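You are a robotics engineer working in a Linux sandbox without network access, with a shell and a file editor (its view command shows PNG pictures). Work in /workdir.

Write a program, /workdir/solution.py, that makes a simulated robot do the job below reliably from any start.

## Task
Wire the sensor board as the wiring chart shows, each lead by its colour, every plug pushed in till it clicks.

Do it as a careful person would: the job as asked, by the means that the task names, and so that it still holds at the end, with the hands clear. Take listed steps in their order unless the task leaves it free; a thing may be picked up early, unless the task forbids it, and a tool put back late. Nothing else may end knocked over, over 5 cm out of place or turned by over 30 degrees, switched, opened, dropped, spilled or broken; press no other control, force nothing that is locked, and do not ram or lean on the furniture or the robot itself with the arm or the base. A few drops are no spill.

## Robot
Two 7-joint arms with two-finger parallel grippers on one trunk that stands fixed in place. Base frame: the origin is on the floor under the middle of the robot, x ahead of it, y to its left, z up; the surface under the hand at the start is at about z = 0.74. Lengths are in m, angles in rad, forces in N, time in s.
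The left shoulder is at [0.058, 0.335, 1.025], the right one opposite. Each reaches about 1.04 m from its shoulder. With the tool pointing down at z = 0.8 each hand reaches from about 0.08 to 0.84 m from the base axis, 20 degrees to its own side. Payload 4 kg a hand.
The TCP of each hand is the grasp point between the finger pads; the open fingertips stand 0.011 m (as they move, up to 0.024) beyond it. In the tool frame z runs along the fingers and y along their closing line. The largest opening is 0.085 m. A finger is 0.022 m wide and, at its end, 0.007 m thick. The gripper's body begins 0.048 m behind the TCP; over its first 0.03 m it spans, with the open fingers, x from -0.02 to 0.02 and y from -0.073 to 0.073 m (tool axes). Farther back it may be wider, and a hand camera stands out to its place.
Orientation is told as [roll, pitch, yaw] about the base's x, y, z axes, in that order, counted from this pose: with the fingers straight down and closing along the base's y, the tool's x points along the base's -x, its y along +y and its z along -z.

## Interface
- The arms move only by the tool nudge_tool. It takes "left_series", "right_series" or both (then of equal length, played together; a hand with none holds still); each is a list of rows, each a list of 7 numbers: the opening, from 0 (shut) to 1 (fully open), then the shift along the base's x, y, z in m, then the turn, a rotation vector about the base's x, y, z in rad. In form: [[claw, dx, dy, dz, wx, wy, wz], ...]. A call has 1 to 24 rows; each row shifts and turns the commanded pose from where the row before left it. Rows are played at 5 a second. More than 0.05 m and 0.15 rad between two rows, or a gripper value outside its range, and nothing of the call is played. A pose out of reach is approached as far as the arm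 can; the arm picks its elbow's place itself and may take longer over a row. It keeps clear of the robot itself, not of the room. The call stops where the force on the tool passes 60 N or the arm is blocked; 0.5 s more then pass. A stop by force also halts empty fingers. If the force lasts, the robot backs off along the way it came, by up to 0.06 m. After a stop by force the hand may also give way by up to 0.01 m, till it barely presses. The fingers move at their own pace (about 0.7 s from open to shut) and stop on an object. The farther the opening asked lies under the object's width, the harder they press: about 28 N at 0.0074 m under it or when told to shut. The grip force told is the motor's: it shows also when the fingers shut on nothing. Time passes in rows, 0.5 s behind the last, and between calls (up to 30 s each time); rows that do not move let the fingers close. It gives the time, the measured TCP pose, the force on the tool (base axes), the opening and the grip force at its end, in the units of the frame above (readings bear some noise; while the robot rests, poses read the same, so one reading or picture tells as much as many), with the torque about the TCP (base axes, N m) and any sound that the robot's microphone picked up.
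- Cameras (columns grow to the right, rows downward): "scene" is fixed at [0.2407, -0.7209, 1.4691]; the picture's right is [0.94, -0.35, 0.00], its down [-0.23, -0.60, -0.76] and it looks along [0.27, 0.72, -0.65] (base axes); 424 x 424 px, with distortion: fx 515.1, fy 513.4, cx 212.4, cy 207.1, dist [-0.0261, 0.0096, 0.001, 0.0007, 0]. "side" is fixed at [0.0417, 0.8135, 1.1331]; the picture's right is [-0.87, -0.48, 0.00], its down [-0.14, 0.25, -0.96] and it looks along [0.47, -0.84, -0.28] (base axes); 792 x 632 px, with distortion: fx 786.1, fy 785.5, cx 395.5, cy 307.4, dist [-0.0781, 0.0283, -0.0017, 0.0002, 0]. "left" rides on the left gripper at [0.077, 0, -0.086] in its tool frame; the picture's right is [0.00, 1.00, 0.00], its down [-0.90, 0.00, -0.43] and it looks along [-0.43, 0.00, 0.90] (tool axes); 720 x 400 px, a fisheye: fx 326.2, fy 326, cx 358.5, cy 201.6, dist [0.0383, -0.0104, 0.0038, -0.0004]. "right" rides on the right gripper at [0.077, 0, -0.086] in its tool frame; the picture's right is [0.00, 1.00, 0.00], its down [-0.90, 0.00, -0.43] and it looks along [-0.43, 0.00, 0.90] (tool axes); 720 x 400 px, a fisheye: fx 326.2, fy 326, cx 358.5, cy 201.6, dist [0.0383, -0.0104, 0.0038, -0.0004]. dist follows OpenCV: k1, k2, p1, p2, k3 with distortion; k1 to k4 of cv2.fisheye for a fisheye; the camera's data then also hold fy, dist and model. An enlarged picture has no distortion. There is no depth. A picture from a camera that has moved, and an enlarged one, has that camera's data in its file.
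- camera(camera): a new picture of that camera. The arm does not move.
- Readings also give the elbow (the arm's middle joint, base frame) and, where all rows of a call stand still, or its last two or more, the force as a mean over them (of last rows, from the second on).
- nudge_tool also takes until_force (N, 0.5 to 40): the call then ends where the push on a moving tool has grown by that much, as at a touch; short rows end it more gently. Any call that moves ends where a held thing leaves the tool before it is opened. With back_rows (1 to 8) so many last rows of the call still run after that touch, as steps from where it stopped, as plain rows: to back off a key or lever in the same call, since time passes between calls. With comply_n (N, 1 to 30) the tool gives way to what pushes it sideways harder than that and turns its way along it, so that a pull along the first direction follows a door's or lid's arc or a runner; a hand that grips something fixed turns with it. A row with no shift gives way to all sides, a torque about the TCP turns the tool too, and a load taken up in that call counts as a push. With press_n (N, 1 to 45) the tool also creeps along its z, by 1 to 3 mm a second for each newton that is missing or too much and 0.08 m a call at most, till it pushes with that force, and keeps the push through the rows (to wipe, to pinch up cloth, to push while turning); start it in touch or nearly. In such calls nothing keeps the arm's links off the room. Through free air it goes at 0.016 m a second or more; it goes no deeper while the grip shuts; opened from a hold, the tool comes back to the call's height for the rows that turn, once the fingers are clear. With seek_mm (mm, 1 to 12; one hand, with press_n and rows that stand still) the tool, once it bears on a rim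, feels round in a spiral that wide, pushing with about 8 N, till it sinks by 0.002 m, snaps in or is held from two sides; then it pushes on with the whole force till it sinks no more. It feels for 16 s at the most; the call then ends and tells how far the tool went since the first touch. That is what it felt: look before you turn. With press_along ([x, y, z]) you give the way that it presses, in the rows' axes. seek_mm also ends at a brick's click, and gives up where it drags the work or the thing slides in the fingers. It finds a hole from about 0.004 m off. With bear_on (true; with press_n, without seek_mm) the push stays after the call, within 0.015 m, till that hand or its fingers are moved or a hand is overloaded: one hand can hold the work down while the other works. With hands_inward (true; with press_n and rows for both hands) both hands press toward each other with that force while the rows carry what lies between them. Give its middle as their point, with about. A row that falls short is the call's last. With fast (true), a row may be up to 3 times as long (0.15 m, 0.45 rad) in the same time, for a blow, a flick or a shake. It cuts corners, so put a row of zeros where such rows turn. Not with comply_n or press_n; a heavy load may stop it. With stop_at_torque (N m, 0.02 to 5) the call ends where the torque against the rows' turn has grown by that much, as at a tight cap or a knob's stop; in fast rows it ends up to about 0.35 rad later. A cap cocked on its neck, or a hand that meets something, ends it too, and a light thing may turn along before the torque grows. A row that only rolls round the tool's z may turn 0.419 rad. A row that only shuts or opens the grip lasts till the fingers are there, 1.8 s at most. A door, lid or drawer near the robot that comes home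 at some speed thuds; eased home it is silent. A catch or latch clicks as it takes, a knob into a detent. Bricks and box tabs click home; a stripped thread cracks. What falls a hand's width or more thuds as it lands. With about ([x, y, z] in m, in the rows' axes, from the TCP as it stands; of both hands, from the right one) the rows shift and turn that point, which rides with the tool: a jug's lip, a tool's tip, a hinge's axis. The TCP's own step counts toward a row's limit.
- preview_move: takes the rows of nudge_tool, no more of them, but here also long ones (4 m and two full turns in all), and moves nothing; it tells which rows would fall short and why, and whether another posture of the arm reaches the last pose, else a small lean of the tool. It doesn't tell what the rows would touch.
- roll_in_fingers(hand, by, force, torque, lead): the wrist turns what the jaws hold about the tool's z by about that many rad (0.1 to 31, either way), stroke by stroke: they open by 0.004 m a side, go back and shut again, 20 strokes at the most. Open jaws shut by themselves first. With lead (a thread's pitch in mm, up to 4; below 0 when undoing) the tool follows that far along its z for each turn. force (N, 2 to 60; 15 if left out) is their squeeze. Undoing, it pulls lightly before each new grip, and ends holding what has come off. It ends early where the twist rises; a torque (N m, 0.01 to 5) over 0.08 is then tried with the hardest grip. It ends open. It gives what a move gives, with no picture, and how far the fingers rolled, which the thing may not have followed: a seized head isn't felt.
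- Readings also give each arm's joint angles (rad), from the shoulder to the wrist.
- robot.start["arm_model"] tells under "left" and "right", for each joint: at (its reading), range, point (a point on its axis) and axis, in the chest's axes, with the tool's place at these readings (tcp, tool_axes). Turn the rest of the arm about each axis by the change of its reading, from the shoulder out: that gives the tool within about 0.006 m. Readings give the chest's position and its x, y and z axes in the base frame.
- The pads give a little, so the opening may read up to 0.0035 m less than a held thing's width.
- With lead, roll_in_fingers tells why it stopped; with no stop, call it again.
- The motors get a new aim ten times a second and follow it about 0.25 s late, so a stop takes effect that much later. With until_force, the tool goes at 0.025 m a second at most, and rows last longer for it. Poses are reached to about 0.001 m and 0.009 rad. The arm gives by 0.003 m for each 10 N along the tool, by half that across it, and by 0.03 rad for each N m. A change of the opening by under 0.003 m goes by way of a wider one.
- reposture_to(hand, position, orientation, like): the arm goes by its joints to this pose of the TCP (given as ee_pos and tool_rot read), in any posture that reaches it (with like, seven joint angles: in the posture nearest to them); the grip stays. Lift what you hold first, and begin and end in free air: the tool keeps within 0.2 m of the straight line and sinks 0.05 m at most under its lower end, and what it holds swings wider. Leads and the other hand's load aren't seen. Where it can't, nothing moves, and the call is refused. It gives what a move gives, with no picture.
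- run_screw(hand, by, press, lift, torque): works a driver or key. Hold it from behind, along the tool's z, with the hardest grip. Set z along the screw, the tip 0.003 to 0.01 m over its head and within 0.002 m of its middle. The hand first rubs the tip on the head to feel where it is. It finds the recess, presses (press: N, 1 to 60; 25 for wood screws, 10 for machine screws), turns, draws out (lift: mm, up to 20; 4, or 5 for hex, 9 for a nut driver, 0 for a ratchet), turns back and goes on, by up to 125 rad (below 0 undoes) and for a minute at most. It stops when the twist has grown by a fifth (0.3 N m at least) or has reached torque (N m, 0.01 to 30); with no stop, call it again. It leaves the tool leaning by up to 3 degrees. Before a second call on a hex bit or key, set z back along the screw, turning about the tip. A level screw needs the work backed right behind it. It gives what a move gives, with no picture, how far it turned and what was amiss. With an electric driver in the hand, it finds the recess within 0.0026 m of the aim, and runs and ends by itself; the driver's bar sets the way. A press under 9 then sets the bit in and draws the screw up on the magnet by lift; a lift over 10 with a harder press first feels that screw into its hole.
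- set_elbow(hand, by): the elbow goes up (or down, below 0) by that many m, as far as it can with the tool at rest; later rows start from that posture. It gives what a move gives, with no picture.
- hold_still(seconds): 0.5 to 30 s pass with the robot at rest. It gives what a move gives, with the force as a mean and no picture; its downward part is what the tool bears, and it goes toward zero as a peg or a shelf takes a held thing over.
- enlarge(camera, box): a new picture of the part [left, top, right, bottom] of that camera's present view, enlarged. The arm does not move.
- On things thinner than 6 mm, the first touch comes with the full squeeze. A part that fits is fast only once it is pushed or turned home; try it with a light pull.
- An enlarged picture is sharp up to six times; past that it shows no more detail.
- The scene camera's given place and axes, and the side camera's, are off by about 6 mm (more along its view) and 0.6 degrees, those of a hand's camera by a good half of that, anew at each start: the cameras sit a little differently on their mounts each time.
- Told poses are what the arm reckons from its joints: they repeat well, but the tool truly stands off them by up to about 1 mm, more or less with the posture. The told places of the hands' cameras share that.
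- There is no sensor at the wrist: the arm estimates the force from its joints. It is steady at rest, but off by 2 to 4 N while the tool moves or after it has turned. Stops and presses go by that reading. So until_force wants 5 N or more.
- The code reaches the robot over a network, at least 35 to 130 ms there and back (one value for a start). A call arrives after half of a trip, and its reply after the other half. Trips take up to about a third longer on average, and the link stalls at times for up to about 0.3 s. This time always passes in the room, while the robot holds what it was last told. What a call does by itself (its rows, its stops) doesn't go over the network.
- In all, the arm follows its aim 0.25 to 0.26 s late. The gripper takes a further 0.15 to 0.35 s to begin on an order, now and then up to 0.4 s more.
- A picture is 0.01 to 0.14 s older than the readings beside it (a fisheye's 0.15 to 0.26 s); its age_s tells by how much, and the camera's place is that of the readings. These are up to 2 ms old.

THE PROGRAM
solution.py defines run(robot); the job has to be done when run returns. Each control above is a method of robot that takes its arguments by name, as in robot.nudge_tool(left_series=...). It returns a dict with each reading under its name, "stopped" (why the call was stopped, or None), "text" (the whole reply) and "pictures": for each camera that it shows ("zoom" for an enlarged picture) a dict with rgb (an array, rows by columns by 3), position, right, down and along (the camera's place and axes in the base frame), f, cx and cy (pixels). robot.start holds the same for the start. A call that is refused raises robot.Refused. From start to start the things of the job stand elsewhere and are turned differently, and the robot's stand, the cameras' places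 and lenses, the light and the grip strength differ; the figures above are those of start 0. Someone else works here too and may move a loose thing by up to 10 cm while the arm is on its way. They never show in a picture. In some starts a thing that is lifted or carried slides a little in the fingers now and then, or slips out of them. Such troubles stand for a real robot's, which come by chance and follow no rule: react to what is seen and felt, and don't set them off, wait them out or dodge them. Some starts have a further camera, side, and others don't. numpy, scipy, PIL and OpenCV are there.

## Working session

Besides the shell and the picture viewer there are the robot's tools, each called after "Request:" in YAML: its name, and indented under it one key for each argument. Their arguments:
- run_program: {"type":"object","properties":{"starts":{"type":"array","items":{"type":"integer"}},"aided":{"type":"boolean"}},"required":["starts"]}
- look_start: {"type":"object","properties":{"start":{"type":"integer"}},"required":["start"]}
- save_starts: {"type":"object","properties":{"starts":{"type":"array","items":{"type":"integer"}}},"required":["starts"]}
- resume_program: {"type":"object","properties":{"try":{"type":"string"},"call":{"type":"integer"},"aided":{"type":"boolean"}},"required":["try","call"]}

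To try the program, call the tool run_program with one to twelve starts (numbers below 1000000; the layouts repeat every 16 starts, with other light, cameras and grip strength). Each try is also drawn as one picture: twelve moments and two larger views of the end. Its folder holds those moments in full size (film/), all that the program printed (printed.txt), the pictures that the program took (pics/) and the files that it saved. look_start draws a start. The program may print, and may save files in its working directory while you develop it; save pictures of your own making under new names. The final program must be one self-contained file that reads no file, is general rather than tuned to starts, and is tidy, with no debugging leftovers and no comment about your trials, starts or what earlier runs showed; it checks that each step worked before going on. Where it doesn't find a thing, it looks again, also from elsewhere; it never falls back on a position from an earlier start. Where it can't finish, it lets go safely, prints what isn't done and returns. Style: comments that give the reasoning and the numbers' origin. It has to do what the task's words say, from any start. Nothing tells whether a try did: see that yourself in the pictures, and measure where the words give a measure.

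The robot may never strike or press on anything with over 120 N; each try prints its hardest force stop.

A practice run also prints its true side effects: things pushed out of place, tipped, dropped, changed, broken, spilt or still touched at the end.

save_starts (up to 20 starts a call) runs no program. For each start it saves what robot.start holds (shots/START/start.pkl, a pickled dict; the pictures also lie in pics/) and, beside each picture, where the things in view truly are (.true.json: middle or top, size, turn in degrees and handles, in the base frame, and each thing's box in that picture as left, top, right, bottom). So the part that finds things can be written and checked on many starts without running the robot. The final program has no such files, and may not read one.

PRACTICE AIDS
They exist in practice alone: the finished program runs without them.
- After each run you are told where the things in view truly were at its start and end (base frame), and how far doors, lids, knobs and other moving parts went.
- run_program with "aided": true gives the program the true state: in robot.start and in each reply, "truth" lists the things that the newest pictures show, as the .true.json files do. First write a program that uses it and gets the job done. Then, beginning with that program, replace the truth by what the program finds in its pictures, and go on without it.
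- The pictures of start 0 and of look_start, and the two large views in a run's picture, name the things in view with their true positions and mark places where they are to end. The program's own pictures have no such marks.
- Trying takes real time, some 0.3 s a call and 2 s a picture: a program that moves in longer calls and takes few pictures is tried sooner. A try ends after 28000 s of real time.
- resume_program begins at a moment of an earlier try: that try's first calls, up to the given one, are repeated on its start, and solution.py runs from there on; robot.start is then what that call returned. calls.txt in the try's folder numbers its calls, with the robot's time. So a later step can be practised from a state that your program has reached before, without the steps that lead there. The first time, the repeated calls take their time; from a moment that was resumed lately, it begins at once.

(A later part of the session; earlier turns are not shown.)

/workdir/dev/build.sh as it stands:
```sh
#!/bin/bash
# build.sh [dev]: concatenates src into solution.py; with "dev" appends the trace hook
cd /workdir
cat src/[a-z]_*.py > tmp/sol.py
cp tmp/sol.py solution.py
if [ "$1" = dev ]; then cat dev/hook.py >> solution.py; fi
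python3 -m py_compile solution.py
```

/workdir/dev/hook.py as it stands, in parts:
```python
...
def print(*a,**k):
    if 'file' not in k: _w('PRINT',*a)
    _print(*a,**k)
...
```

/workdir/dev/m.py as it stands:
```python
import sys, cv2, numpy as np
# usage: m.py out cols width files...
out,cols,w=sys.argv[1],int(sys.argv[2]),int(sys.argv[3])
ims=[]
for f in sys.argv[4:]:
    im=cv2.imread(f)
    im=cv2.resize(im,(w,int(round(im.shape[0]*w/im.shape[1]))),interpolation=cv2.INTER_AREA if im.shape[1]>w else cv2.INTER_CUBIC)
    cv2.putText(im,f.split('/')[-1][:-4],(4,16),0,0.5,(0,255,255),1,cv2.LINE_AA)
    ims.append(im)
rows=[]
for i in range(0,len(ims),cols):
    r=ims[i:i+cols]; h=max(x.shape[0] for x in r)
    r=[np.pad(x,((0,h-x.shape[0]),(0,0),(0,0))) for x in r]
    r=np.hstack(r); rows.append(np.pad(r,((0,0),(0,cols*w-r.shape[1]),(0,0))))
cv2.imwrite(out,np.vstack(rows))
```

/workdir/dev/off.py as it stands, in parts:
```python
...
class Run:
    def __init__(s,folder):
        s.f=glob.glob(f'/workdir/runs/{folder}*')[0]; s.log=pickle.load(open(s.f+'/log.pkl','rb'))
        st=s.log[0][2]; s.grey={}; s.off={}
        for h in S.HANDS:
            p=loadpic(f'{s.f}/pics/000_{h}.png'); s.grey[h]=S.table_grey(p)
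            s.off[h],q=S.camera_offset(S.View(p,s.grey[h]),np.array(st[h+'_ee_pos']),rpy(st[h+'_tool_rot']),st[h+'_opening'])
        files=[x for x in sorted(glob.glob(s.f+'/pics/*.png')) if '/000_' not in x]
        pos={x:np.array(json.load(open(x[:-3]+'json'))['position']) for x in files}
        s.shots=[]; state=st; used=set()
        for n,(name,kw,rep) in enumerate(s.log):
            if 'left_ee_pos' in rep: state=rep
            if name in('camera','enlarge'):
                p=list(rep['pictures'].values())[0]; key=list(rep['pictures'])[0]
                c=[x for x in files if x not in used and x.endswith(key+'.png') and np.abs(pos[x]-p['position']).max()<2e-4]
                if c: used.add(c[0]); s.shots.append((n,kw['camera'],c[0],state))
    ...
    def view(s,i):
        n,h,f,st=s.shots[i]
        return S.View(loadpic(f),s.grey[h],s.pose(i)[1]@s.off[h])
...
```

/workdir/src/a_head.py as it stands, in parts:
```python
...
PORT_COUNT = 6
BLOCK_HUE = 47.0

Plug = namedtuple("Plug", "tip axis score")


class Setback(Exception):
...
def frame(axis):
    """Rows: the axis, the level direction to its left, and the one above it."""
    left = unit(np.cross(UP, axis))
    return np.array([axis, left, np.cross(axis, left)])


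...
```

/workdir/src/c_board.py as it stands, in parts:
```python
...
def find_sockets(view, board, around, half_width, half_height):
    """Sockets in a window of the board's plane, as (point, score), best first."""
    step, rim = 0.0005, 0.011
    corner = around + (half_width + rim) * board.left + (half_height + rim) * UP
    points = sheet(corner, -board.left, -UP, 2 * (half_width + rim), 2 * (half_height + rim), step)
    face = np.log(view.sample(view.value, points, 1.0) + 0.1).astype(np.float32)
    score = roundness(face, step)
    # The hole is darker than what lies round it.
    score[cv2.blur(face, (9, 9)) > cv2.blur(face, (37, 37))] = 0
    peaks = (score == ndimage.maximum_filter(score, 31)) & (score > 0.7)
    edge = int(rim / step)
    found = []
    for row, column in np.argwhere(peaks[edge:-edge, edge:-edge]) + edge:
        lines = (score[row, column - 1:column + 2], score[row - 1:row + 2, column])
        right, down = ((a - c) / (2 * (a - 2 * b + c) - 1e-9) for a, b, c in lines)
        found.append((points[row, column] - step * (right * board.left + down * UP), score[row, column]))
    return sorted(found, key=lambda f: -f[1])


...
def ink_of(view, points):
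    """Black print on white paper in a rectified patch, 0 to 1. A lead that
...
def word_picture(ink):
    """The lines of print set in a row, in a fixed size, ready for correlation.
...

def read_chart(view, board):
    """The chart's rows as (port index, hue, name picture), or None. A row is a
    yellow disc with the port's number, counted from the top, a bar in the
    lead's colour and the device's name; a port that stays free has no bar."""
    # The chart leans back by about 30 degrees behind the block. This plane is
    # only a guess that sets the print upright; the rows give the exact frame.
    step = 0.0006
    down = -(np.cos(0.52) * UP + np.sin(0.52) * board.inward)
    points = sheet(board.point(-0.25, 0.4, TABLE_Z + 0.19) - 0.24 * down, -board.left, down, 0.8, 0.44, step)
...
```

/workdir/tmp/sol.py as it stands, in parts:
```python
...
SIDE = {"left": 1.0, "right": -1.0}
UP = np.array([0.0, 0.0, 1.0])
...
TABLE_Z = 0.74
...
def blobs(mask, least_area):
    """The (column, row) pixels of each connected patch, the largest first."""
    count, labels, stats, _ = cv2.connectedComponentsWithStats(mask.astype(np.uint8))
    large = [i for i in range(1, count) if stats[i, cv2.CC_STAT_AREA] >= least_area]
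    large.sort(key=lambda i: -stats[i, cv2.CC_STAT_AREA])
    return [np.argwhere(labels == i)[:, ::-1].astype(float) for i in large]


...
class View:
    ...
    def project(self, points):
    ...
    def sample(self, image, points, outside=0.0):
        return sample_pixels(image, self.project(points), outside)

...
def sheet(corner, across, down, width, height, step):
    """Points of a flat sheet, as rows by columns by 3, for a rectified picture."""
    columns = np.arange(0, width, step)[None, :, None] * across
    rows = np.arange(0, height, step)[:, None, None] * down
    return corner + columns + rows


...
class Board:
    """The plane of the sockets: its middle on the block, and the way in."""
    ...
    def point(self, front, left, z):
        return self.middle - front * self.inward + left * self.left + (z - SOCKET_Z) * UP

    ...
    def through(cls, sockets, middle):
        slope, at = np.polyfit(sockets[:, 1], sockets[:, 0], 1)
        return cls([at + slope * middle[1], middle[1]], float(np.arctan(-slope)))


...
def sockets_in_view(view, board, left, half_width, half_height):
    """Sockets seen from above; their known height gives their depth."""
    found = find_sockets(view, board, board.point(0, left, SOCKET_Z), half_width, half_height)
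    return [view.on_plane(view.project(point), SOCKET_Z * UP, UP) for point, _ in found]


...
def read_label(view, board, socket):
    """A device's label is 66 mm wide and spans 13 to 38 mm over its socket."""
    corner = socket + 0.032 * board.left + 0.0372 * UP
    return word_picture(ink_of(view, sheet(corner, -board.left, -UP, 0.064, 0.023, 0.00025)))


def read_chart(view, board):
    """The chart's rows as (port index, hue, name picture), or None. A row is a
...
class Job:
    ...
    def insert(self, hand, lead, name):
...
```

Request:
run_program:
  starts: [16,23,26,11,12,13,14,15]

```text
start 16: the program ran to its end; ended at 54 s after 19 calls; force stops 0; side effects: none; picture: runs/011_start16/film.png
truly, at the start (base frame, m): yellow lead middle [0.434, 0.34, 0.743]; yellow plug middle [0.363, 0.18, 0.748], turned -178.0 degrees; yellow plug middle [0.412, 0.175, 0.748], turned -160.0 degrees; purple lead middle [0.323, -0.176, 0.743]; purple plug middle [0.269, -0.014, 0.747], turned -169.0 degrees; purple plug middle [0.31, -0.005, 0.747], turned -169.0 degrees; blue lead middle [0.387, 0.241, 0.745]; blue plug middle [0.414, 0.064, 0.747], turned 12.0 degrees; blue plug middle [0.447, 0.095, 0.747], turned 4.0 degrees; green lead middle [0.305, 0.252, 0.743]; green plug middle [0.275, 0.084, 0.747], turned 177.0 degrees; green plug middle [0.317, 0.082, 0.747], turned 177.0 degrees; orange lead middle [0.464, -0.233, 0.743]; orange plug middle [0.382, -0.083, 0.747], turned -159.0 degrees; orange plug middle [0.421, -0.067, 0.747], turned -159.0 degrees
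truly, at the end (base frame, m): yellow lead middle [0.434, 0.34, 0.743]; yellow plug middle [0.363, 0.18, 0.748], turned -178.0 degrees; yellow plug middle [0.412, 0.175, 0.748], turned -160.0 degrees; purple lead middle [0.323, -0.176, 0.743]; purple plug middle [0.269, -0.014, 0.747], turned -169.0 degrees; purple plug middle [0.31, -0.005, 0.747], turned -169.0 degrees; blue lead middle [0.387, 0.241, 0.745]; blue plug middle [0.414, 0.064, 0.747], turned 12.0 degrees; blue plug middle [0.447, 0.095, 0.747], turned 4.0 degrees; green lead middle [0.305, 0.252, 0.743]; green plug middle [0.275, 0.084, 0.747], turned 177.0 degrees; green plug middle [0.317, 0.082, 0.747], turned 177.0 degrees; orange lead middle [0.464, -0.233, 0.743]; orange plug middle [0.382, -0.083, 0.747], turned -159.0 degrees; orange plug middle [0.421, -0.067, 0.747], turned -159.0 degrees
wall 7131 7180
real s 49

start 23: the program ran to its end; ended at 51 s after 19 calls; force stops 0; side effects: none; picture: runs/011_start23/film.png
truly, at the start (base frame, m): yellow lead middle [0.376, 0.292, 0.743]; yellow plug middle [0.403, 0.125, 0.747], turned -164.0 degrees; yellow plug middle [0.444, 0.134, 0.747], turned -164.0 degrees; purple lead middle [0.444, -0.13, 0.743]; purple plug middle [0.361, 0.021, 0.747], turned -160.0 degrees; purple plug middle [0.401, 0.034, 0.747], turned -158.0 degrees; blue lead middle [0.53, 0.282, 0.743]; blue plug middle [0.501, 0.114, 0.747], turned -3.0 degrees; blue plug middle [0.543, 0.111, 0.747], turned -2.0 degrees; green lead middle [0.29, 0.417, 0.743]; green plug middle [0.31, 0.235, 0.747], turned -170.0 degrees; green plug middle [0.347, 0.276, 0.748], turned -179.0 degrees; orange lead middle [0.432, -0.266, 0.745]; orange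 plug middle [0.501, -0.11, 0.748], turned 157.0 degrees; orange plug middle [0.527, -0.126, 0.748], turned -43.0 degrees; wiring chart middle [0.83, 0.04, 0.903], turned -98.0 degrees
truly, at the end (base frame, m): yellow lead middle [0.376, 0.292, 0.743]; yellow plug middle [0.403, 0.125, 0.747], turned -164.0 degrees; yellow plug middle [0.444, 0.134, 0.747], turned -164.0 degrees; purple lead middle [0.444, -0.13, 0.743]; purple plug middle [0.361, 0.021, 0.747], turned -160.0 degrees; purple plug middle [0.401, 0.034, 0.747], turned -158.0 degrees; blue lead middle [0.53, 0.282, 0.743]; blue plug middle [0.501, 0.114, 0.747], turned -3.0 degrees; blue plug middle [0.543, 0.111, 0.747], turned -2.0 degrees; green lead middle [0.29, 0.417, 0.743]; green plug middle [0.31, 0.235, 0.747], turned -170.0 degrees; green plug middle [0.347, 0.276, 0.748], turned -179.0 degrees; orange lead middle [0.432, -0.266, 0.745]; orange plug middle [0.501, -0.11, 0.748], turned 157.0 degrees; orange plug middle [0.527, -0.126, 0.748], turned -43.0 degrees
wall 7136 7183
real s 47

start 26: the program ran to its end; ended at 52 s after 19 calls; force stops 0; side effects: none; picture: runs/011_start26/film.png
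truly, at the start (base frame, m): yellow lead middle [0.495, 0.28, 0.744]; yellow plug middle [0.442, 0.116, 0.747], turned 172.0 degrees; yellow plug middle [0.478, 0.113, 0.747], turned 171.0 degrees; purple lead middle [0.469, -0.197, 0.745]; purple plug middle [0.366, -0.06, 0.747], turned -149.0 degrees; purple plug middle [0.403, -0.04, 0.747], turned -151.0 degrees; blue lead middle [0.545, 0.258, 0.744]; blue plug middle [0.529, 0.091, 0.747], turned -6.0 degrees; blue plug middle [0.567, 0.088, 0.747], turned 2.0 degrees; green lead middle [0.356, 0.366, 0.743]; green plug middle [0.386, 0.198, 0.747], turned -163.0 degrees; green plug middle [0.427, 0.21, 0.747], turned -163.0 degrees; orange lead middle [0.487, -0.178, 0.744]; orange plug middle [0.535, -0.016, 0.747], turned -15.0 degrees; orange plug middle [0.573, -0.03, 0.747], turned -21.0 degrees
truly, at the end (base frame, m): yellow lead middle [0.495, 0.28, 0.744]; yellow plug middle [0.442, 0.116, 0.747], turned 172.0 degrees; yellow plug middle [0.478, 0.113, 0.747], turned 171.0 degrees; purple lead middle [0.469, -0.197, 0.745]; purple plug middle [0.366, -0.06, 0.747], turned -149.0 degrees; purple plug middle [0.403, -0.04, 0.747], turned -151.0 degrees; blue lead middle [0.545, 0.258, 0.744]; blue plug middle [0.529, 0.091, 0.747], turned -6.0 degrees; blue plug middle [0.567, 0.088, 0.747], turned 2.0 degrees; green lead middle [0.356, 0.366, 0.743]; green plug middle [0.386, 0.198, 0.747], turned -163.0 degrees; green plug middle [0.427, 0.21, 0.747], turned -163.0 degrees; orange lead middle [0.487, -0.178, 0.744]; orange plug middle [0.535, -0.016, 0.747], turned -15.0 degrees; orange plug middle [0.573, -0.03, 0.747], turned -21.0 degrees
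wall 7087 7143
real s 55

start 11: the program ran to its end; ended at 81 s after 32 calls; force stops 0; side effects: none; picture: runs/011_start11/film.png
truly, at the start (base frame, m): yellow lead middle [0.398, 0.266, 0.745]; yellow plug middle [0.434, 0.102, 0.748], turned -135.0 degrees; yellow plug middle [0.469, 0.109, 0.747], turned 10.0 degrees; purple lead middle [0.387, -0.337, 0.744]; purple plug middle [0.339, -0.172, 0.747], turned -171.0 degrees; purple plug middle [0.38, -0.167, 0.747], turned -175.0 degrees; blue lead middle [0.577, 0.216, 0.743]; blue plug middle [0.519, 0.068, 0.747], turned -34.0 degrees; blue plug middle [0.554, 0.045, 0.747], turned -33.0 degrees; green lead middle [0.432, 0.217, 0.743]; green plug middle [0.312, 0.095, 0.747], turned -30.0 degrees; green plug middle [0.348, 0.074, 0.747], turned 159.0 degrees; orange lead middle [0.457, -0.254, 0.744]; orange plug middle [0.496, -0.089, 0.747], turned -16.0 degrees; orange plug middle [0.535, -0.101, 0.747], turned -22.0 degrees
truly, at the end (base frame, m): yellow lead middle [0.398, 0.266, 0.745]; yellow plug middle [0.434, 0.102, 0.748], turned -135.0 degrees; yellow plug middle [0.469, 0.109, 0.747], turned 10.0 degrees; purple lead middle [0.387, -0.337, 0.744]; purple plug middle [0.339, -0.172, 0.747], turned -171.0 degrees; purple plug middle [0.38, -0.167, 0.747], turned -175.0 degrees; blue lead middle [0.577, 0.216, 0.743]; blue plug middle [0.519, 0.068, 0.747], turned -34.0 degrees; blue plug middle [0.554, 0.045, 0.747], turned -33.0 degrees; green lead middle [0.432, 0.217, 0.743]; green plug middle [0.312, 0.095, 0.747], turned -30.0 degrees; green plug middle [0.348, 0.074, 0.747], turned 159.0 degrees; orange lead middle [0.457, -0.254, 0.744];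 orange plug middle [0.496, -0.089, 0.747], turned -16.0 degrees; orange plug middle [0.535, -0.101, 0.747], turned -22.0 degrees
Traceback (most recent call last):
  File "solution.py", line 1142, in run
    try: _run(_Spy(robot))
         ~~~~^^^^^^^^^^^^^
  File "solution.py", line 1086, in run
    job.survey()
    ~~~~~~~~~~^^
  File "solution.py", line 867, in survey
    raise GiveUp("the devices on the chart were not all found on the rail")
<run_path>.GiveUp: the devices on the chart were not all found on the rail

real s 72

start 12: the program ran to its end; ended at 53 s after 19 calls; force stops 0; side effects: none; picture: runs/011_start12/film.png
truly, at the start (base frame, m): yellow lead middle [0.374, 0.301, 0.744]; yellow plug middle [0.378, 0.133, 0.747], turned 180.0 degrees; yellow plug middle [0.42, 0.14, 0.75], turned -55.0 degrees; purple lead middle [0.289, -0.265, 0.743]; purple plug middle [0.317, -0.097, 0.747], turned 163.0 degrees; purple plug middle [0.357, -0.109, 0.747], turned 163.0 degrees; blue lead middle [0.438, 0.155, 0.743]; blue plug middle [0.408, -0.011, 0.747], turned 29.0 degrees; blue plug middle [0.445, 0.009, 0.747], turned -161.0 degrees; green lead middle [0.26, 0.309, 0.743]; green plug middle [0.273, 0.136, 0.747], turned 3.0 degrees; green plug middle [0.312, 0.152, 0.747], turned 9.0 degrees; orange lead middle [0.53, -0.308, 0.743]; orange plug middle [0.476, -0.163, 0.747], turned -141.0 degrees; orange plug middle [0.509, -0.137, 0.747], turned -143.0 degrees; wiring chart middle [0.783, -0.092, 0.903], turned -87.0 degrees
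truly, at the end (base frame, m): yellow lead middle [0.374, 0.301, 0.744]; yellow plug middle [0.378, 0.133, 0.747], turned 180.0 degrees; yellow plug middle [0.42, 0.14, 0.75], turned -55.0 degrees; purple lead middle [0.289, -0.265, 0.743]; purple plug middle [0.317, -0.097, 0.747], turned 163.0 degrees; purple plug middle [0.357, -0.109, 0.747], turned 163.0 degrees; blue lead middle [0.438, 0.155, 0.743]; blue plug middle [0.408, -0.011, 0.747], turned 29.0 degrees; blue plug middle [0.445, 0.009, 0.747], turned -161.0 degrees; green lead middle [0.26, 0.309, 0.743]; green plug middle [0.273, 0.136, 0.747], turned 3.0 degrees; green plug middle [0.312, 0.152, 0.747], turned 9.0 degrees; orange lead middle [0.53, -0.308, 0.743]; orange plug middle [0.476, -0.163, 0.747], turned -141.0 degrees; orange plug middle [0.509, -0.137, 0.747], turned -143.0 degrees
wall 7089 7142
real s 54

start 13: the program ran to its end; ended at 100 s after 40 calls; force stops 0; side effects: none; picture: runs/011_start13/film.png
truly, at the start (base frame, m): yellow lead middle [0.542, 0.124, 0.743]; yellow plug middle [0.452, -0.021, 0.747], turned 155.0 degrees; yellow plug middle [0.491, -0.039, 0.747], turned 155.0 degrees; purple lead middle [0.433, -0.412, 0.743]; purple plug middle [0.407, -0.243, 0.747], turned -178.0 degrees; purple plug middle [0.449, -0.242, 0.747], turned -179.0 degrees; blue lead middle [0.611, 0.136, 0.744]; blue plug middle [0.563, -0.024, 0.747], turned -14.0 degrees; blue plug middle [0.604, -0.035, 0.747], turned -14.0 degrees; green lead middle [0.444, 0.203, 0.743]; green plug middle [0.356, 0.056, 0.747], turned 156.0 degrees; green plug middle [0.395, 0.039, 0.747], turned 156.0 degrees; orange lead middle [0.515, -0.322, 0.743]; orange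 plug middle [0.486, -0.154, 0.747], turned -177.0 degrees; orange plug middle [0.528, -0.152, 0.747], turned -178.0 degrees; wiring chart middle [0.848, -0.179, 0.903], turned -91.0 degrees
truly, at the end (base frame, m): yellow lead middle [0.542, 0.124, 0.743]; yellow plug middle [0.452, -0.021, 0.747], turned 155.0 degrees; yellow plug middle [0.491, -0.039, 0.747], turned 155.0 degrees; purple lead middle [0.433, -0.412, 0.743]; purple plug middle [0.407, -0.243, 0.747], turned -178.0 degrees; purple plug middle [0.449, -0.242, 0.747], turned -179.0 degrees; blue lead middle [0.611, 0.136, 0.744]; blue plug middle [0.563, -0.024, 0.747], turned -14.0 degrees; blue plug middle [0.604, -0.035, 0.747], turned -14.0 degrees; green lead middle [0.444, 0.203, 0.743]; green plug middle [0.356, 0.056, 0.747], turned 156.0 degrees; green plug middle [0.395, 0.039, 0.747], turned 156.0 degrees; orange lead middle [0.515, -0.322, 0.743]; orange plug middle [0.486, -0.154, 0.747], turned -177.0 degrees; orange plug middle [0.528, -0.152, 0.747], turned -178.0 degrees; wiring chart middle [0.848, -0.179, 0.903], turned -91.0 degrees
Traceback (most recent call last):
  File "solution.py", line 1142, in run
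    try: _run(_Spy(robot))
         ~~~~^^^^^^^^^^^^^
  File "solution.py", line 1086, in run
    job.survey()
    ~~~~~~~~~~^^
  File "solution.py", line 867, in survey
    raise GiveUp("the devices on the chart were not all found on the rail")
<run_path>.GiveUp: the devices on the chart were not all found on the rail

real s 98

start 14: the program ran to its end; ended at 77 s after 31 calls; force stops 0; side effects: none; picture: runs/011_start14/film.png
truly, at the start (base frame, m): yellow lead middle [0.39, 0.115, 0.744]; yellow plug middle [0.39, -0.055, 0.747], turned 8.0 degrees; yellow plug middle [0.432, -0.051, 0.748], turned 8.0 degrees; purple lead middle [0.299, -0.303, 0.742]; purple plug middle [0.374, -0.15, 0.747], turned -34.0 degrees; purple plug middle [0.409, -0.173, 0.747], turned -34.0 degrees; blue lead middle [0.557, 0.211, 0.743]; blue plug middle [0.538, 0.05, 0.747], turned -15.0 degrees; blue plug middle [0.579, 0.039, 0.747], turned -14.0 degrees; green lead middle [0.352, 0.239, 0.743]; green plug middle [0.319, 0.072, 0.747], turned 176.0 degrees; green plug middle [0.361, 0.069, 0.748], turned -166.0 degrees; orange lead middle [0.576, -0.381, 0.743]; orange plug middle [0.541, -0.214, 0.747], turned -175.0 degrees; orange plug middle [0.583, -0.211, 0.747], turned -176.0 degrees
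truly, at the end (base frame, m): yellow lead middle [0.39, 0.115, 0.744]; yellow plug middle [0.39, -0.055, 0.747], turned 8.0 degrees; yellow plug middle [0.432, -0.051, 0.748], turned 8.0 degrees; purple lead middle [0.299, -0.303, 0.742]; purple plug middle [0.374, -0.15, 0.747], turned -34.0 degrees; purple plug middle [0.409, -0.173, 0.747], turned -34.0 degrees; blue lead middle [0.557, 0.211, 0.743]; blue plug middle [0.538, 0.05, 0.747], turned -15.0 degrees; blue plug middle [0.579, 0.039, 0.747], turned -14.0 degrees; green lead middle [0.352, 0.239, 0.743]; green plug middle [0.319, 0.072, 0.747], turned 176.0 degrees; green plug middle [0.361, 0.069, 0.748], turned -166.0 degrees; orange lead middle [0.576, -0.381, 0.743]; orange plug middle [0.541, -0.214, 0.747], turned -175.0 degrees; orange plug middle [0.583, -0.211, 0.747], turned -176.0 degrees
wall 7135 7205
real s 70

start 15: the program ran to its end; ended at 53 s after 19 calls; force stops 0; side effects: none; picture: runs/011_start15/film.png
truly, at the start (base frame, m): yellow lead middle [0.513, 0.122, 0.743]; yellow plug middle [0.46, -0.04, 0.747], turned 169.0 degrees; yellow plug middle [0.502, -0.048, 0.747], turned 169.0 degrees; purple lead middle [0.404, -0.343, 0.743]; purple plug middle [0.373, -0.175, 0.747], turned -177.0 degrees; purple plug middle [0.415, -0.172, 0.747], turned -177.0 degrees; blue lead middle [0.671, 0.147, 0.789]; blue plug middle [0.578, 0.04, 0.747], turned -30.0 degrees; blue plug middle [0.613, 0.02, 0.747], turned -30.0 degrees; green lead middle [0.363, 0.184, 0.743]; green plug middle [0.345, 0.014, 0.747], turned -179.0 degrees; green plug middle [0.387, 0.015, 0.747], turned -179.0 degrees; orange lead middle [0.611, -0.289, 0.743]; orange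 plug middle [0.585, -0.12, 0.747], turned -178.0 degrees; orange plug middle [0.627, -0.119, 0.747], turned -179.0 degrees
truly, at the end (base frame, m): yellow lead middle [0.513, 0.122, 0.743]; yellow plug middle [0.46, -0.04, 0.747], turned 169.0 degrees; yellow plug middle [0.502, -0.048, 0.747], turned 169.0 degrees; purple lead middle [0.404, -0.343, 0.743]; purple plug middle [0.373, -0.175, 0.747], turned -177.0 degrees; purple plug middle [0.415, -0.172, 0.747], turned -177.0 degrees; blue lead middle [0.671, 0.147, 0.789]; blue plug middle [0.578, 0.04, 0.747], turned -30.0 degrees; blue plug middle [0.613, 0.02, 0.747], turned -30.0 degrees; green lead middle [0.363, 0.184, 0.743]; green plug middle [0.345, 0.014, 0.747], turned -179.0 degrees; green plug middle [0.387, 0.015, 0.747], turned -179.0 degrees; orange lead middle [0.611, -0.289, 0.743]; orange plug middle [0.585, -0.12, 0.747], turned -178.0 degrees; orange plug middle [0.627, -0.119, 0.747], turned -179.0 degrees
wall 7088 7142
real s 54
```

```bash
cd /workdir && for r in runs/01[01]_*; do echo $r $(grep -c enlarge $r/trace.txt) $(grep match_names $r/trace.txt | sed 's/.*= //' | tr '\n' ' ') $(grep camera_offset $r/trace.txt | sed 's/.*\], //'| tr '\n' ' '); done
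```

```text
runs/010_start1 7 None None [1, 3, 2, 4, 0] 0.8428] 0.8658]
runs/010_start2 3 [3, 0, 4, 1, 2] 0.8812] 0.7831]
runs/010_start3 4 0.8043] 0.8205]
runs/010_start4 7 None None [3, 0, 4, 1, 2] 0.8526] 0.8851]
runs/010_start5 3 [3, 0, 4, 1, 2] 0.8578] 0.904]
runs/010_start6 3 [3, 0, 4, 1, 2] 0.8722] 0.8472]
runs/010_start8 3 [1, 3, 2, 4, 0] 0.8258] 0.8927]
runs/010_start9 8 None None None 0.8511] 0.9152]
runs/011_start11 8 None None None 0.8404] 0.7899]
runs/011_start12 3 [1, 3, 2, 4, 0] 0.8535] 0.7525]
runs/011_start13 10 None None None 0.8598] 0.7941]
runs/011_start14 7 None None [1, 3, 2, 4, 0] 0.7556] 0.8924]
runs/011_start15 3 [1, 3, 2, 4, 0] 0.8013] 0.9064]
runs/011_start16 3 [3, 0, 4, 1, 2] 0.8779] 0.8538]
runs/011_start23 3 [2, 0, 4, 1, 3] 0.894] 0.7785]
runs/011_start26 3 [1, 3, 2, 4, 0] 0.8079] 0.8512]
```

```bash
cd /workdir
for s in 010_start1 010_start4 010_start9 011_start11 011_start13 011_start14; do echo == $s; grep -E "sockets|pick_ports" runs/$s/trace.txt | cut -c1-140 | sed 's/   > //' | tail -n +3 | head -12; done; python3 dev/m.py tmp/m.png 4 380 $(ls runs/010_start3/pics/*zoom.png)
```

```text
== 010_start1
sockets [(17.1, -0.0, 0.96), (-16.9, -0.0, 0.96), (-84.9, 0.1, 0.96), (-50.9, -0.1, 0.96), (50.9, 0.1, 0.96), (84.7, 0.0, 0.95)]
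pick_ports  = [[0.7091, -0.0168, 0.79], [0.7093, -0.0506, 0.79], [0.7093, -0.0845, 0.79], [0.7095, -0.1185, 0.79], [0.7095, -0.1524, 0.
sockets [(5.9, -0.6, 0.95), (101.0, -0.7, 0.94), (-89.5, -0.5, 0.87)]
sockets [(84.7, 5.0, 0.94), (-67.7, 4.6, 0.93), (121.0, -2.8, 0.7)]
sockets [(5.5, -0.2, 0.95), (100.6, -0.4, 0.94), (-89.9, -0.0, 0.88)]
sockets [(84.5, 4.2, 0.94), (-68.2, 4.1, 0.93)]
sockets [(5.5, -0.5, 0.95), (100.6, -0.5, 0.94), (-90.0, -0.5, 0.88)]
sockets [(84.6, 6.2, 0.94), (-67.5, 5.6, 0.93)]
== 010_start4
sockets [(51.4, 0.0, 0.96), (17.1, -0.0, 0.96), (85.8, -0.0, 0.96), (-17.2, 0.0, 0.96), (-85.7, -0.0, 0.95), (-51.4, 0.0, 0.95)]
pick_ports  = [[0.6115, 0.1356, 0.79], [0.6115, 0.1012, 0.79], [0.6113, 0.0669, 0.79], [0.6112, 0.0326, 0.79], [0.6111, -0.0016, 0.79],
sockets [(85.7, -0.3, 0.93), (-71.0, -0.6, 0.93), (124.4, -7.9, 0.72)]
sockets [(101.0, -1.1, 0.94), (5.4, -1.2, 0.94), (-90.0, -1.3, 0.87)]
sockets [(85.2, 0.5, 0.94), (-71.0, 0.1, 0.94)]
sockets [(100.4, -1.0, 0.95), (4.9, -1.1, 0.95), (-90.5, -1.4, 0.88)]
sockets [(86.1, -0.6, 0.94), (-70.4, -0.8, 0.93)]
sockets [(5.3, -1.6, 0.95), (100.9, -1.5, 0.94), (-90.1, -1.7, 0.85)]
== 010_start9
sockets [(17.0, -0.1, 0.96), (-51.1, -0.0, 0.96), (-17.1, 0.0, 0.96), (-85.1, 0.0, 0.96), (51.1, 0.0, 0.95), (85.2, 0.0, 0.94)]
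pick_ports  = [[0.6101, 0.0855, 0.79], [0.6101, 0.0514, 0.79], [0.61, 0.0172, 0.79], [0.61, -0.0169, 0.79], [0.61, -0.0509, 0.79], [0.6
sockets [(100.0, 0.5, 0.95), (5.1, 0.5, 0.94), (-89.6, 0.4, 0.85)]
sockets [(84.0, -0.8, 0.94), (-70.9, -0.2, 0.93)]
sockets [(100.4, 0.1, 0.94), (5.2, 0.1, 0.93), (-89.7, 0.1, 0.83)]
sockets [(83.8, -0.6, 0.94), (-71.1, 0.0, 0.94)]
sockets [(100.5, 0.1, 0.94), (5.3, 0.3, 0.92), (-89.6, 0.4, 0.85)]
sockets [(83.7, -0.0, 0.94), (-70.9, 0.6, 0.93)]
== 011_start11
sockets [(17.0, -0.0, 0.96), (-17.1, 0.1, 0.96), (51.1, 0.0, 0.96), (-85.1, 0.0, 0.96), (-51.2, -0.1, 0.96), (85.4, -0.0, 0.96)]
pick_ports  = [[0.6118, 0.0358, 0.79], [0.6116, 0.0016, 0.79], [0.6112, -0.0325, 0.79], [0.611, -0.0666, 0.79], [0.6106, -0.1006, 0.79]
sockets [(4.6, 3.0, 0.95), (98.5, 3.0, 0.95), (-88.9, 3.0, 0.88)]
sockets [(86.6, -3.0, 0.94), (-70.7, -2.0, 0.93)]
sockets [(4.8, 1.8, 0.94), (-89.0, 1.7, 0.87), (99.0, 1.7, 0.81)]
sockets [(86.5, -2.3, 0.95), (-70.9, -1.5, 0.93)]
sockets [(98.5, 3.5, 0.95), (4.7, 3.5, 0.94), (-88.8, 3.5, 0.87)]
sockets [(86.6, -3.7, 0.94), (-70.6, -2.1, 0.93)]
== 011_start13
sockets [(85.0, -0.1, 0.96), (-16.8, 0.0, 0.96), (-51.1, -0.0, 0.96), (17.1, 0.0, 0.95), (-85.2, 0.0, 0.95), (51.1, 0.0, 0.95)]
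pick_ports  = [[0.6588, 0.0336, 0.79], [0.6588, -0.0003, 0.79], [0.6587, -0.0343, 0.79], [0.6586, -0.0683, 0.79], [0.6584, -0.1025, 0.7
sockets [(85.1, -0.3, 0.93), (-69.5, -0.2, 0.93)]
sockets [(6.9, 2.5, 0.95), (100.7, 2.7, 0.93), (-86.6, 2.2, 0.85)]
sockets [(84.8, 0.0, 0.94), (-69.6, 0.3, 0.93)]
sockets [(101.1, 2.1, 0.95), (7.1, 1.8, 0.94), (-86.8, 1.4, 0.85)]
sockets [(84.8, 0.0, 0.94), (-69.8, -0.1, 0.92)]
sockets [(6.8, 3.0, 0.94), (100.5, 3.3, 0.93), (-86.6, 2.8, 0.85)]
== 011_start14
sockets [(-50.9, -0.1, 0.96), (-17.1, 0.0, 0.96), (16.9, -0.0, 0.96), (50.9, 0.0, 0.95), (-84.7, 0.0, 0.95), (84.9, -0.0, 0.95)]
pick_ports  = [[0.6099, 0.036, 0.79], [0.6097, 0.0021, 0.79], [0.6094, -0.0319, 0.79], [0.6092, -0.0659, 0.79], [0.6089, -0.0998, 0.79]
sockets [(99.1, 2.4, 0.94), (5.3, 2.3, 0.93), (-88.0, 2.2, 0.84)]
sockets [(87.1, -1.7, 0.95), (-69.2, -1.3, 0.93), (126.0, -9.6, 0.72)]
sockets [(5.2, 1.4, 0.94), (99.2, 1.5, 0.93), (-88.4, 1.1, 0.86)]
sockets [(86.8, -1.2, 0.94), (-69.3, -1.3, 0.93)]
sockets [(4.9, 2.7, 0.94), (98.8, 2.7, 0.93), (-88.6, 2.7, 0.84)]
sockets [(87.3, -1.7, 0.94), (-68.8, -1.1, 0.93)]
```

View /workdir/tmp/m.png

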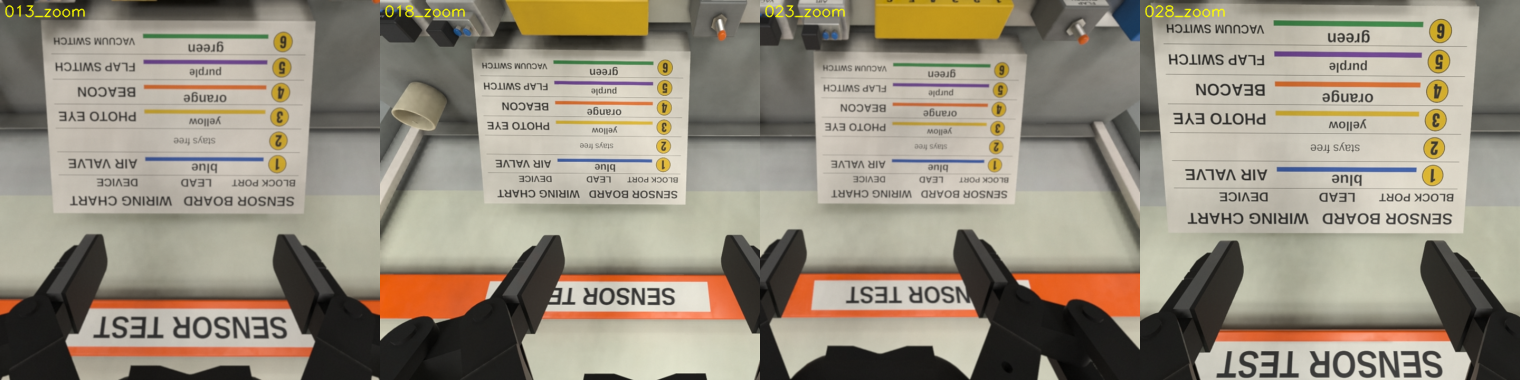

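```bash
cd /workdir && cat > tmp/sv.py <<'EOF'
import sys; sys.path.insert(0,'/workdir/dev')
from off import *
import re
def board_of(r):
    l=[x for x in open(r.f+'/trace.txt') if 'pick_ports' in x and 'None' not in x][1]
    P=np.array(eval(l.split('= ')[1])); return S.Board.through(P,P.mean(0))
runs=sorted(x.split('/')[-1] for x in glob.glob('/workdir/runs/01[01]_*'))
if __name__=='__main__':
  out=[]
  wp=S.word_picture
  for name in (sys.argv[1:] or runs):
    r=Run(name+'/'); b=board_of(r); inks=[]
    def spy(ink): inks.append(ink); return wp(ink)
    S.word_picture=spy
    rows=None; labs=[]; line=name
    for i,(n,h,f,st) in enumerate(r.shots):
        if 'zoom' not in f: continue
        v=r.view(i)
        if v.origin[2]>1.1:
            k=len(inks); x=S.read_chart(v,b); line+=' C%s'%(None if x is None else len(x))
            if rows is None and x: rows=x
            else: del inks[k:]
        elif rows:
            for s in S.sockets_in_view(v,b,0.29*S.SIDE[h],0.16,0.012):
                l=S.read_label(v,b,s)
                if l is not None: labs.append(l)
            labs.append(None)
            if sum(l is None for l in labs)==2:
                L=np.array([l for l in labs if l is not None]); labs=[]
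                lk=np.array([x[2] for x in rows])@L.T
                line+=f' | n{len(L)} '+str(np.round(lk.max(1),2))+' w%.2f'%np.sort(lk,1)[:,-2].max()
    print(line)
    if inks:
        t=[cv2.resize((255*(1-x)).astype(np.uint8),(150,45),interpolation=cv2.INTER_AREA) for x in inks[:10]]
        t+=[np.zeros((45,150),np.uint8)]*(10-len(t)); out.append(np.hstack([np.pad(x,1) for x in t]))
  cv2.imwrite('/workdir/tmp/m.png',np.vstack(out))
EOF
sed -i "s#s.f=glob.glob(f'/workdir/runs/{folder}\*')\[0\]#s.f=sorted(glob.glob(f'/workdir/runs/{folder}'+('' if folder.endswith('/') else '*')))[0].rstrip('/')#" dev/off.py && python3 tmp/sv.py
```

```text
010_start1 C5 | n6 [0.95 0.93 0.99 0.98 0.94] w0.24 | n5 [0.06 0.25 0.23 0.24 0.95] w0.15 | n5 [0.94 0.89 0.98 0.93 0.93] w0.18
010_start2 C5 | n5 [0.96 0.94 0.98 0.93 0.92] w0.25
010_start3 CNone CNone CNone CNone
010_start4 C4 | n6 [0.95 0.98 0.95 0.95] w0.26 | n5 [0.16 0.1  0.94 0.84] w0.12 | n5 [0.89 0.96 0.94 0.92] w0.24
010_start5 C5 | n5 [0.91 0.88 0.95 0.82 0.84] w0.22
010_start6 C5 | n5 [0.87 0.98 0.98 0.94 0.92] w0.19
010_start8 C5 | n5 [0.9  0.86 0.97 0.75 0.82] w0.22
010_start9 CNone C1 | n5 [0.91] w0.07 | n5 [0.87] w0.12 | n5 [0.84] w0.09
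011_start11 CNone C1 | n5 [0.77] w0.14 | n4 [0.75] w0.14 | n5 [0.6] w0.15
011_start12 C5 | n5 [0.95 0.94 0.97 0.89 0.92] w0.24
011_start13 CNone CNone CNone C1 | n5 [0.1] w0.03 | n5 [0.12] w0.02 | n5 [0.09] w0.05
011_start14 C5 | n6 [0.97 0.87 0.99 0.91 0.95] w0.22 | n5 [0.07 0.11 0.23 0.93 0.98] w0.11 | n5 [0.94 0.78 0.96 0.85 0.77] w0.20
011_start15 C5 | n5 [0.94 0.88 0.96 0.76 0.89] w0.20
011_start16 C5 | n5 [0.95 0.96 0.98 0.8  0.84] w0.22
011_start23 C5 | n5 [0.59 0.92 0.92 0.73 0.55] w0.24
011_start26 C5 | n5 [0.93 0.87 0.98 0.9  0.94] w0.19
```

View /workdir/tmp/m.png

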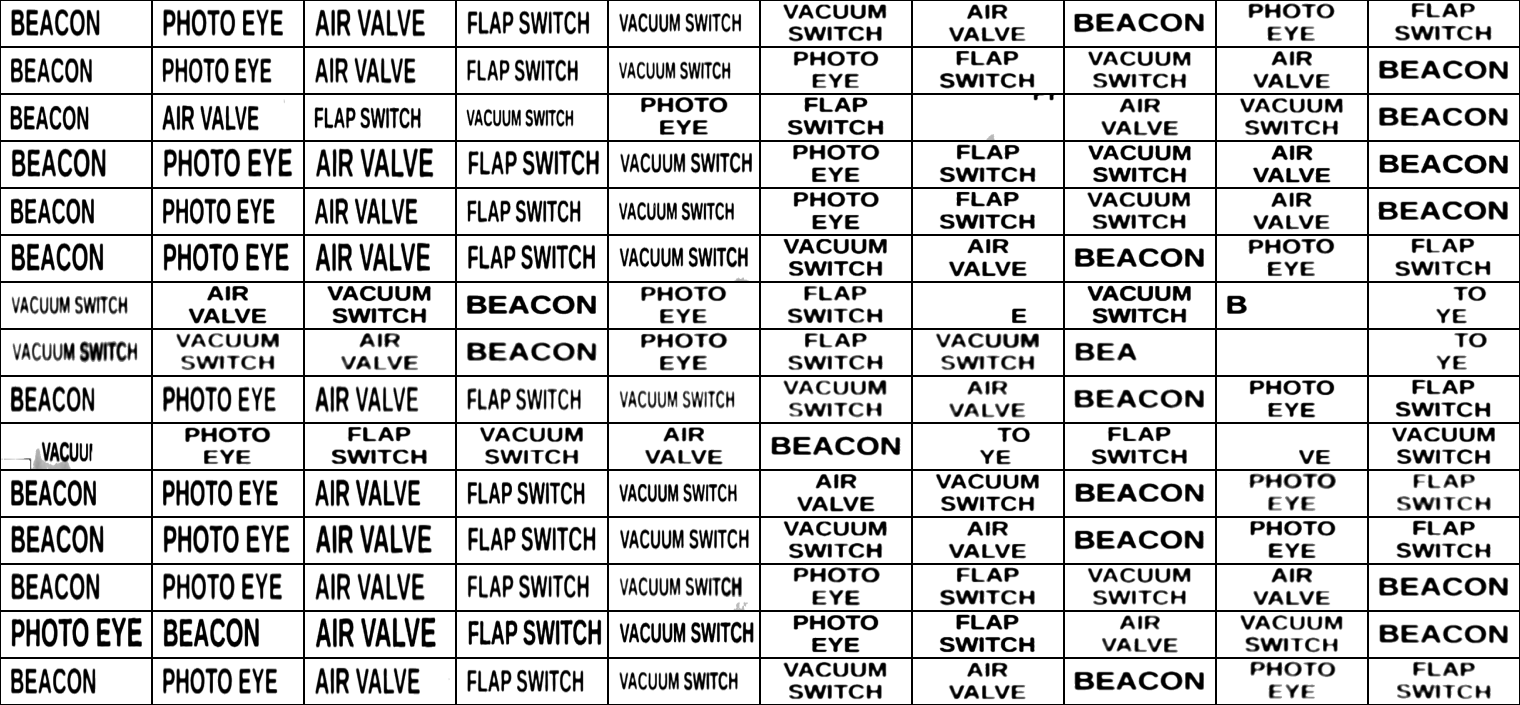

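```bash
cd /workdir && cat > tmp/t8.py <<'EOF'
import sys; sys.path.insert(0,'/workdir/tmp')
from sv import *
from sol import *
ims=[]
for name in ['010_start3','010_start4','010_start9','011_start11','011_start13','011_start23']:
    r=Run(name+'/'); board=board_of(r)
    i=[i for i,x in enumerate(r.shots) if 'zoom' in x[2]][0]; view=r.view(i)
    step = 0.0006
    down = -(np.cos(0.52) * UP + np.sin(0.52) * board.inward)
    points = sheet(board.point(-0.25, 0.4, TABLE_Z + 0.19) - 0.24 * down, -board.left, down, 0.8, 0.44, step)
    sat=view.sample(view.saturation, points)
    m=view.project(points).astype(np.float32); im=cv2.remap(view.picture['rgb'],m[...,0],m[...,1],cv2.INTER_LINEAR)[...,::-1].copy()
    L=[]
    for patch in blobs(sat > 0.28, 0.0002 / step ** 2):
        rect = cv2.minAreaRect(patch.astype(np.float32)); short, long = np.sort(rect[1]) * step
        L.append((int(short*1000),int(long*1000))); cv2.polylines(im,[cv2.boxPoints(rect).astype(int)],True,(255,0,255),2)
    print(name,L); ims.append(cv2.resize(im,(500,275),interpolation=cv2.INTER_AREA))
cv2.imwrite('/workdir/tmp/m.png',np.vstack([np.hstack(ims[:3]),np.hstack(ims[3:])]))
EOF
python3 tmp/t8.py
```

```text
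010_start3 [(8, 230), (7, 230), (6, 229), (6, 228), (33, 34), (33, 34), (33, 33), (33, 33), (33, 34), (21, 33)]
010_start4 [(8, 219), (8, 220), (7, 219), (6, 218), (6, 217), (32, 35), (32, 35), (32, 34), (33, 34), (32, 34), (32, 35)]
010_start9 [(8, 230), (8, 230), (7, 229), (7, 229), (6, 228), (34, 34), (34, 34), (34, 35), (34, 35), (34, 35), (23, 34)]
011_start11 [(8, 224), (7, 223), (6, 222), (6, 221), (5, 221), (32, 32), (32, 32), (32, 32), (31, 32), (32, 32), (31, 32)]
011_start13 [(8, 230), (8, 230), (7, 230), (7, 229), (33, 34), (33, 33), (5, 228), (33, 33), (33, 33), (33, 33), (30, 33)]
011_start23 [(8, 208), (7, 208), (7, 207), (6, 207), (6, 207), (28, 30), (29, 30), (28, 30), (29, 29), (29, 29), (28, 29)]
```

View /workdir/tmp/m.png

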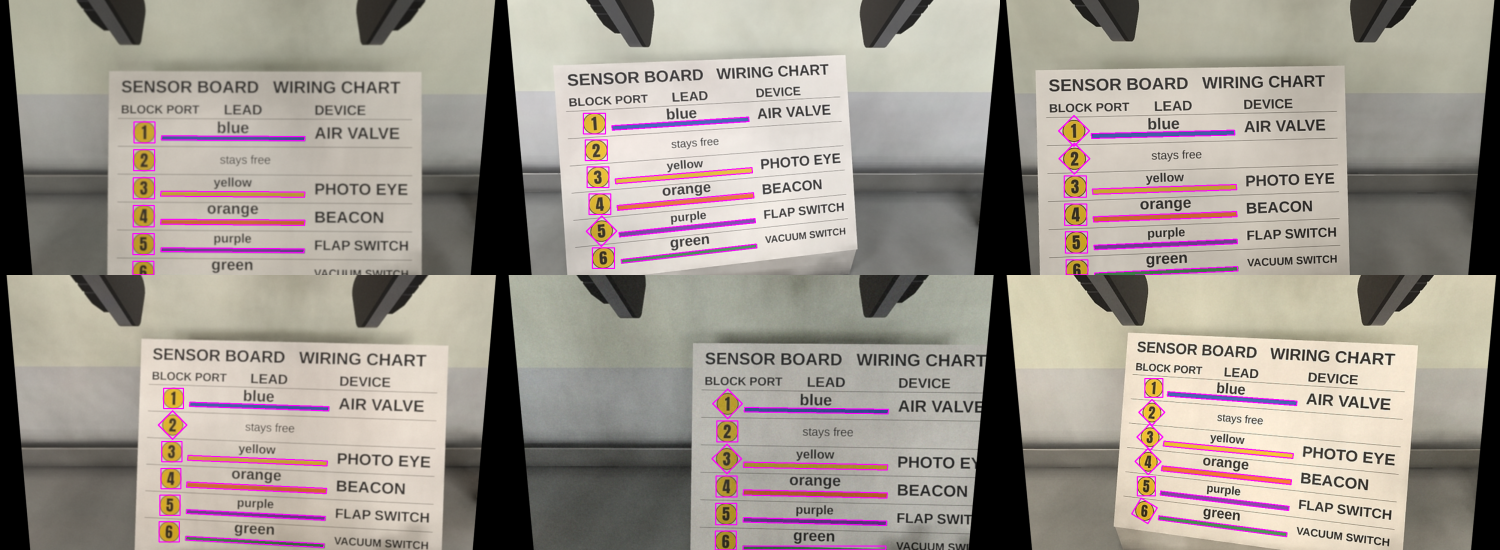

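```bash
cd /workdir && python3 - <<'EOF'
s=open('src/c_board.py').read()
a=s.index('def read_chart'); 
new='''def chart_marks(saturation, step):
    """In a roughly upright picture of the chart: the middles of its six discs,
    top first, and its coloured bars as (left end, right end); or None."""
    discs, bars = [], []
    for patch in blobs(saturation > 0.28, 0.0002 / step ** 2):
        middle, sides, _ = cv2.minAreaRect(patch.astype(np.float32))
        short, long = np.sort(sides) * step
        # Discs measure about 30 mm and bars 200 by 7 mm, give or take a third.
        if 0.018 < short and long < min(1.4 * short, 0.05):
            discs.append(np.array(middle))
        elif 0.12 < long < 0.3 and short < 0.016 and len(patch) * step ** 2 > 0.6 * short * long:
            along = np.linalg.svd(patch - middle, full_matrices=False)[2][0]
            bars.append(middle + np.outer([-1, 1], along * np.sign(along[0])) * long / step / 2)
    # The discs stand in one column; anything else that is round stands off it.
    discs = [d for d in discs if sum(abs(d[0] - e[0]) < 0.04 / step for e in discs) >= PORT_COUNT]
    return (np.array(sorted(discs, key=lambda d: d[1])), bars) if len(discs) == PORT_COUNT else None


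def read_chart(view, board):
    """The chart's rows as (port index, hue, name picture), or None. A row is a
    yellow disc with the port's number, counted from the top, a bar in the
    lead's colour and the device's name; a port that stays free has no bar."""
    # The chart leans back by about 30 degrees behind the block. This plane is
    # only a guess that sets the print upright; the bars give the exact frame.
    step = 0.0007
    down = -(np.cos(0.52) * UP + np.sin(0.52) * board.inward)
    corner = board.point(-CHART_BEHIND, 0.5, CHART_Z) - 0.26 * down
    marks = chart_marks(view.sample(view.saturation, sheet(corner, -board.left, down, 1.0, 0.52, step)), step)
    if marks is None:
        return None
    discs, ends = marks[0], {}
    for bar in marks[1]:
        apart = np.linalg.norm(discs - bar[0], axis=1)
        if apart.min() < 0.8 * np.linalg.norm(discs[1] - discs[0]):
            ends[int(apart.argmin())] = bar
    if len(ends) < 2:
        return None
    frame_of_chart = cv2.findHomography(np.array([[(0, i), (1, i)] for i in ends], float).reshape(-1, 2),
                                        np.array(list(ends.values())).reshape(-1, 2))[0]

    def cell(across, rows):
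        """Points at these places: across in bar lengths, down in rows."""
        pixels = cv2.perspectiveTransform(np.dstack(np.meshgrid(across, rows)), frame_of_chart)
        return corner + step * (pixels[..., :1] * -board.left + pixels[..., 1:] * down)

    rows = []
    for port in range(PORT_COUNT):
        bar = cell(np.linspace(0.1, 0.9, 80), [float(port)])
        if port in ends:
            turn = view.sample(np.exp(1j * np.radians(view.hue)), bar).mean()
            # The name fills the last column, which is nearly as wide as a bar is long.
            name = word_picture(ink_of(view, cell(np.linspace(1.02, 1.85, 360), port + np.linspace(-0.55, 0.2, 70))))
            rows.append((port, np.degrees(np.angle(turn)) % 360, name))
        elif np.mean(view.sample(view.saturation, bar) > 0.28) > 0.1:
            return None
    return None if any(name is None for _, _, name in rows) else rows


def match_names(names, labels):
    """For each name the index of its label, or None if any pair is in doubt."""
    if len(labels) < len(names):
        return None
    likeness = np.array(names) @ np.array(labels).T
    rows, columns = linear_sum_assignment(-likeness)
    # Equal words correlate by 0.7 or more, different ones by under 0.3. One
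    # label may be partly covered, if it is the only one that is left over.
    doubtful = np.sum(likeness[rows, columns] < 0.55)
    return list(columns) if doubtful <= (len(labels) == len(names)) else None
'''
s=s[:a]+new
s=s.replace("& (score > 0.7)","& (score > 0.76)")
open('src/c_board.py','w').write(s)
h=open('src/a_head.py').read()
h=h.replace("BLOCK_HUE = 47.0\n","BLOCK_HUE = 47.0\n# The chart stands roughly this far behind the block and this high.\nCHART_BEHIND = 0.2\nCHART_Z = TABLE_Z + 0.16\n")
open('src/a_head.py','w').write(h)
EOF
dev/build.sh dev && python3 tmp/sv.py | cut -c1-110
```

```text
010_start1 C5 | n5 [0.97 0.92 0.99 0.97 0.95] w0.26 | n5 [0.07 0.25 0.24 0.26 0.95] w0.15 | n5 [0.94 0.9  0.98
010_start2 C5 | n5 [0.97 0.96 0.97 0.85 0.94] w0.23
010_start3 C5 C5 C5 C5
010_start4 C5 | n5 [0.94 0.97 0.99 0.98 0.89] w0.22 | n5 [0.17 0.14 0.1  0.98 0.95] w0.11 | n5 [0.95 0.96 0.98
010_start5 C5 | n5 [0.98 0.98 0.98 0.93 0.96] w0.19
010_start6 C5 | n5 [0.93 0.97 0.98 0.98 0.89] w0.19
010_start8 C5 | n5 [0.97 0.93 0.99 0.88 0.93] w0.18
010_start9 C5 CNone | n5 [0.97 0.93 0.99 0.96 0.96] w0.20 | n5 [0.03 0.14 0.09 0.79 0.92] w0.14 | n5 [0.93 0.8
011_start11 C5 C5 | n5 [0.91 0.94 0.98 0.95 0.87] w0.24 | n4 [0.11 0.11 0.28 0.95 0.87] w0.11 | n5 [0.81 0.86 
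011_start12 C5 | n5 [0.93 0.96 0.98 0.87 0.91] w0.21
011_start13 C5 C5 C5 C5 | n5 [0.26 0.17 0.98 0.06 0.14] w0.17 | n5 [0.16 0.07 0.19 0.08 0.16] w0.07 | n5 [0.18
011_start14 C5 | n5 [0.94 0.9  0.99 0.9  0.96] w0.21 | n5 [0.05 0.12 0.23 0.94 0.97] w0.10 | n5 [0.95 0.78 0.9
011_start15 C5 | n5 [0.98 0.94 0.99 0.85 0.96] w0.18
011_start16 C5 | n5 [0.95 0.95 0.99 0.87 0.8 ] w0.26
011_start23 C5 | n5 [0.75 0.96 0.96 0.94 0.8 ] w0.24
011_start26 C5 | n5 [0.95 0.87 0.99 0.91 0.94] w0.19
```

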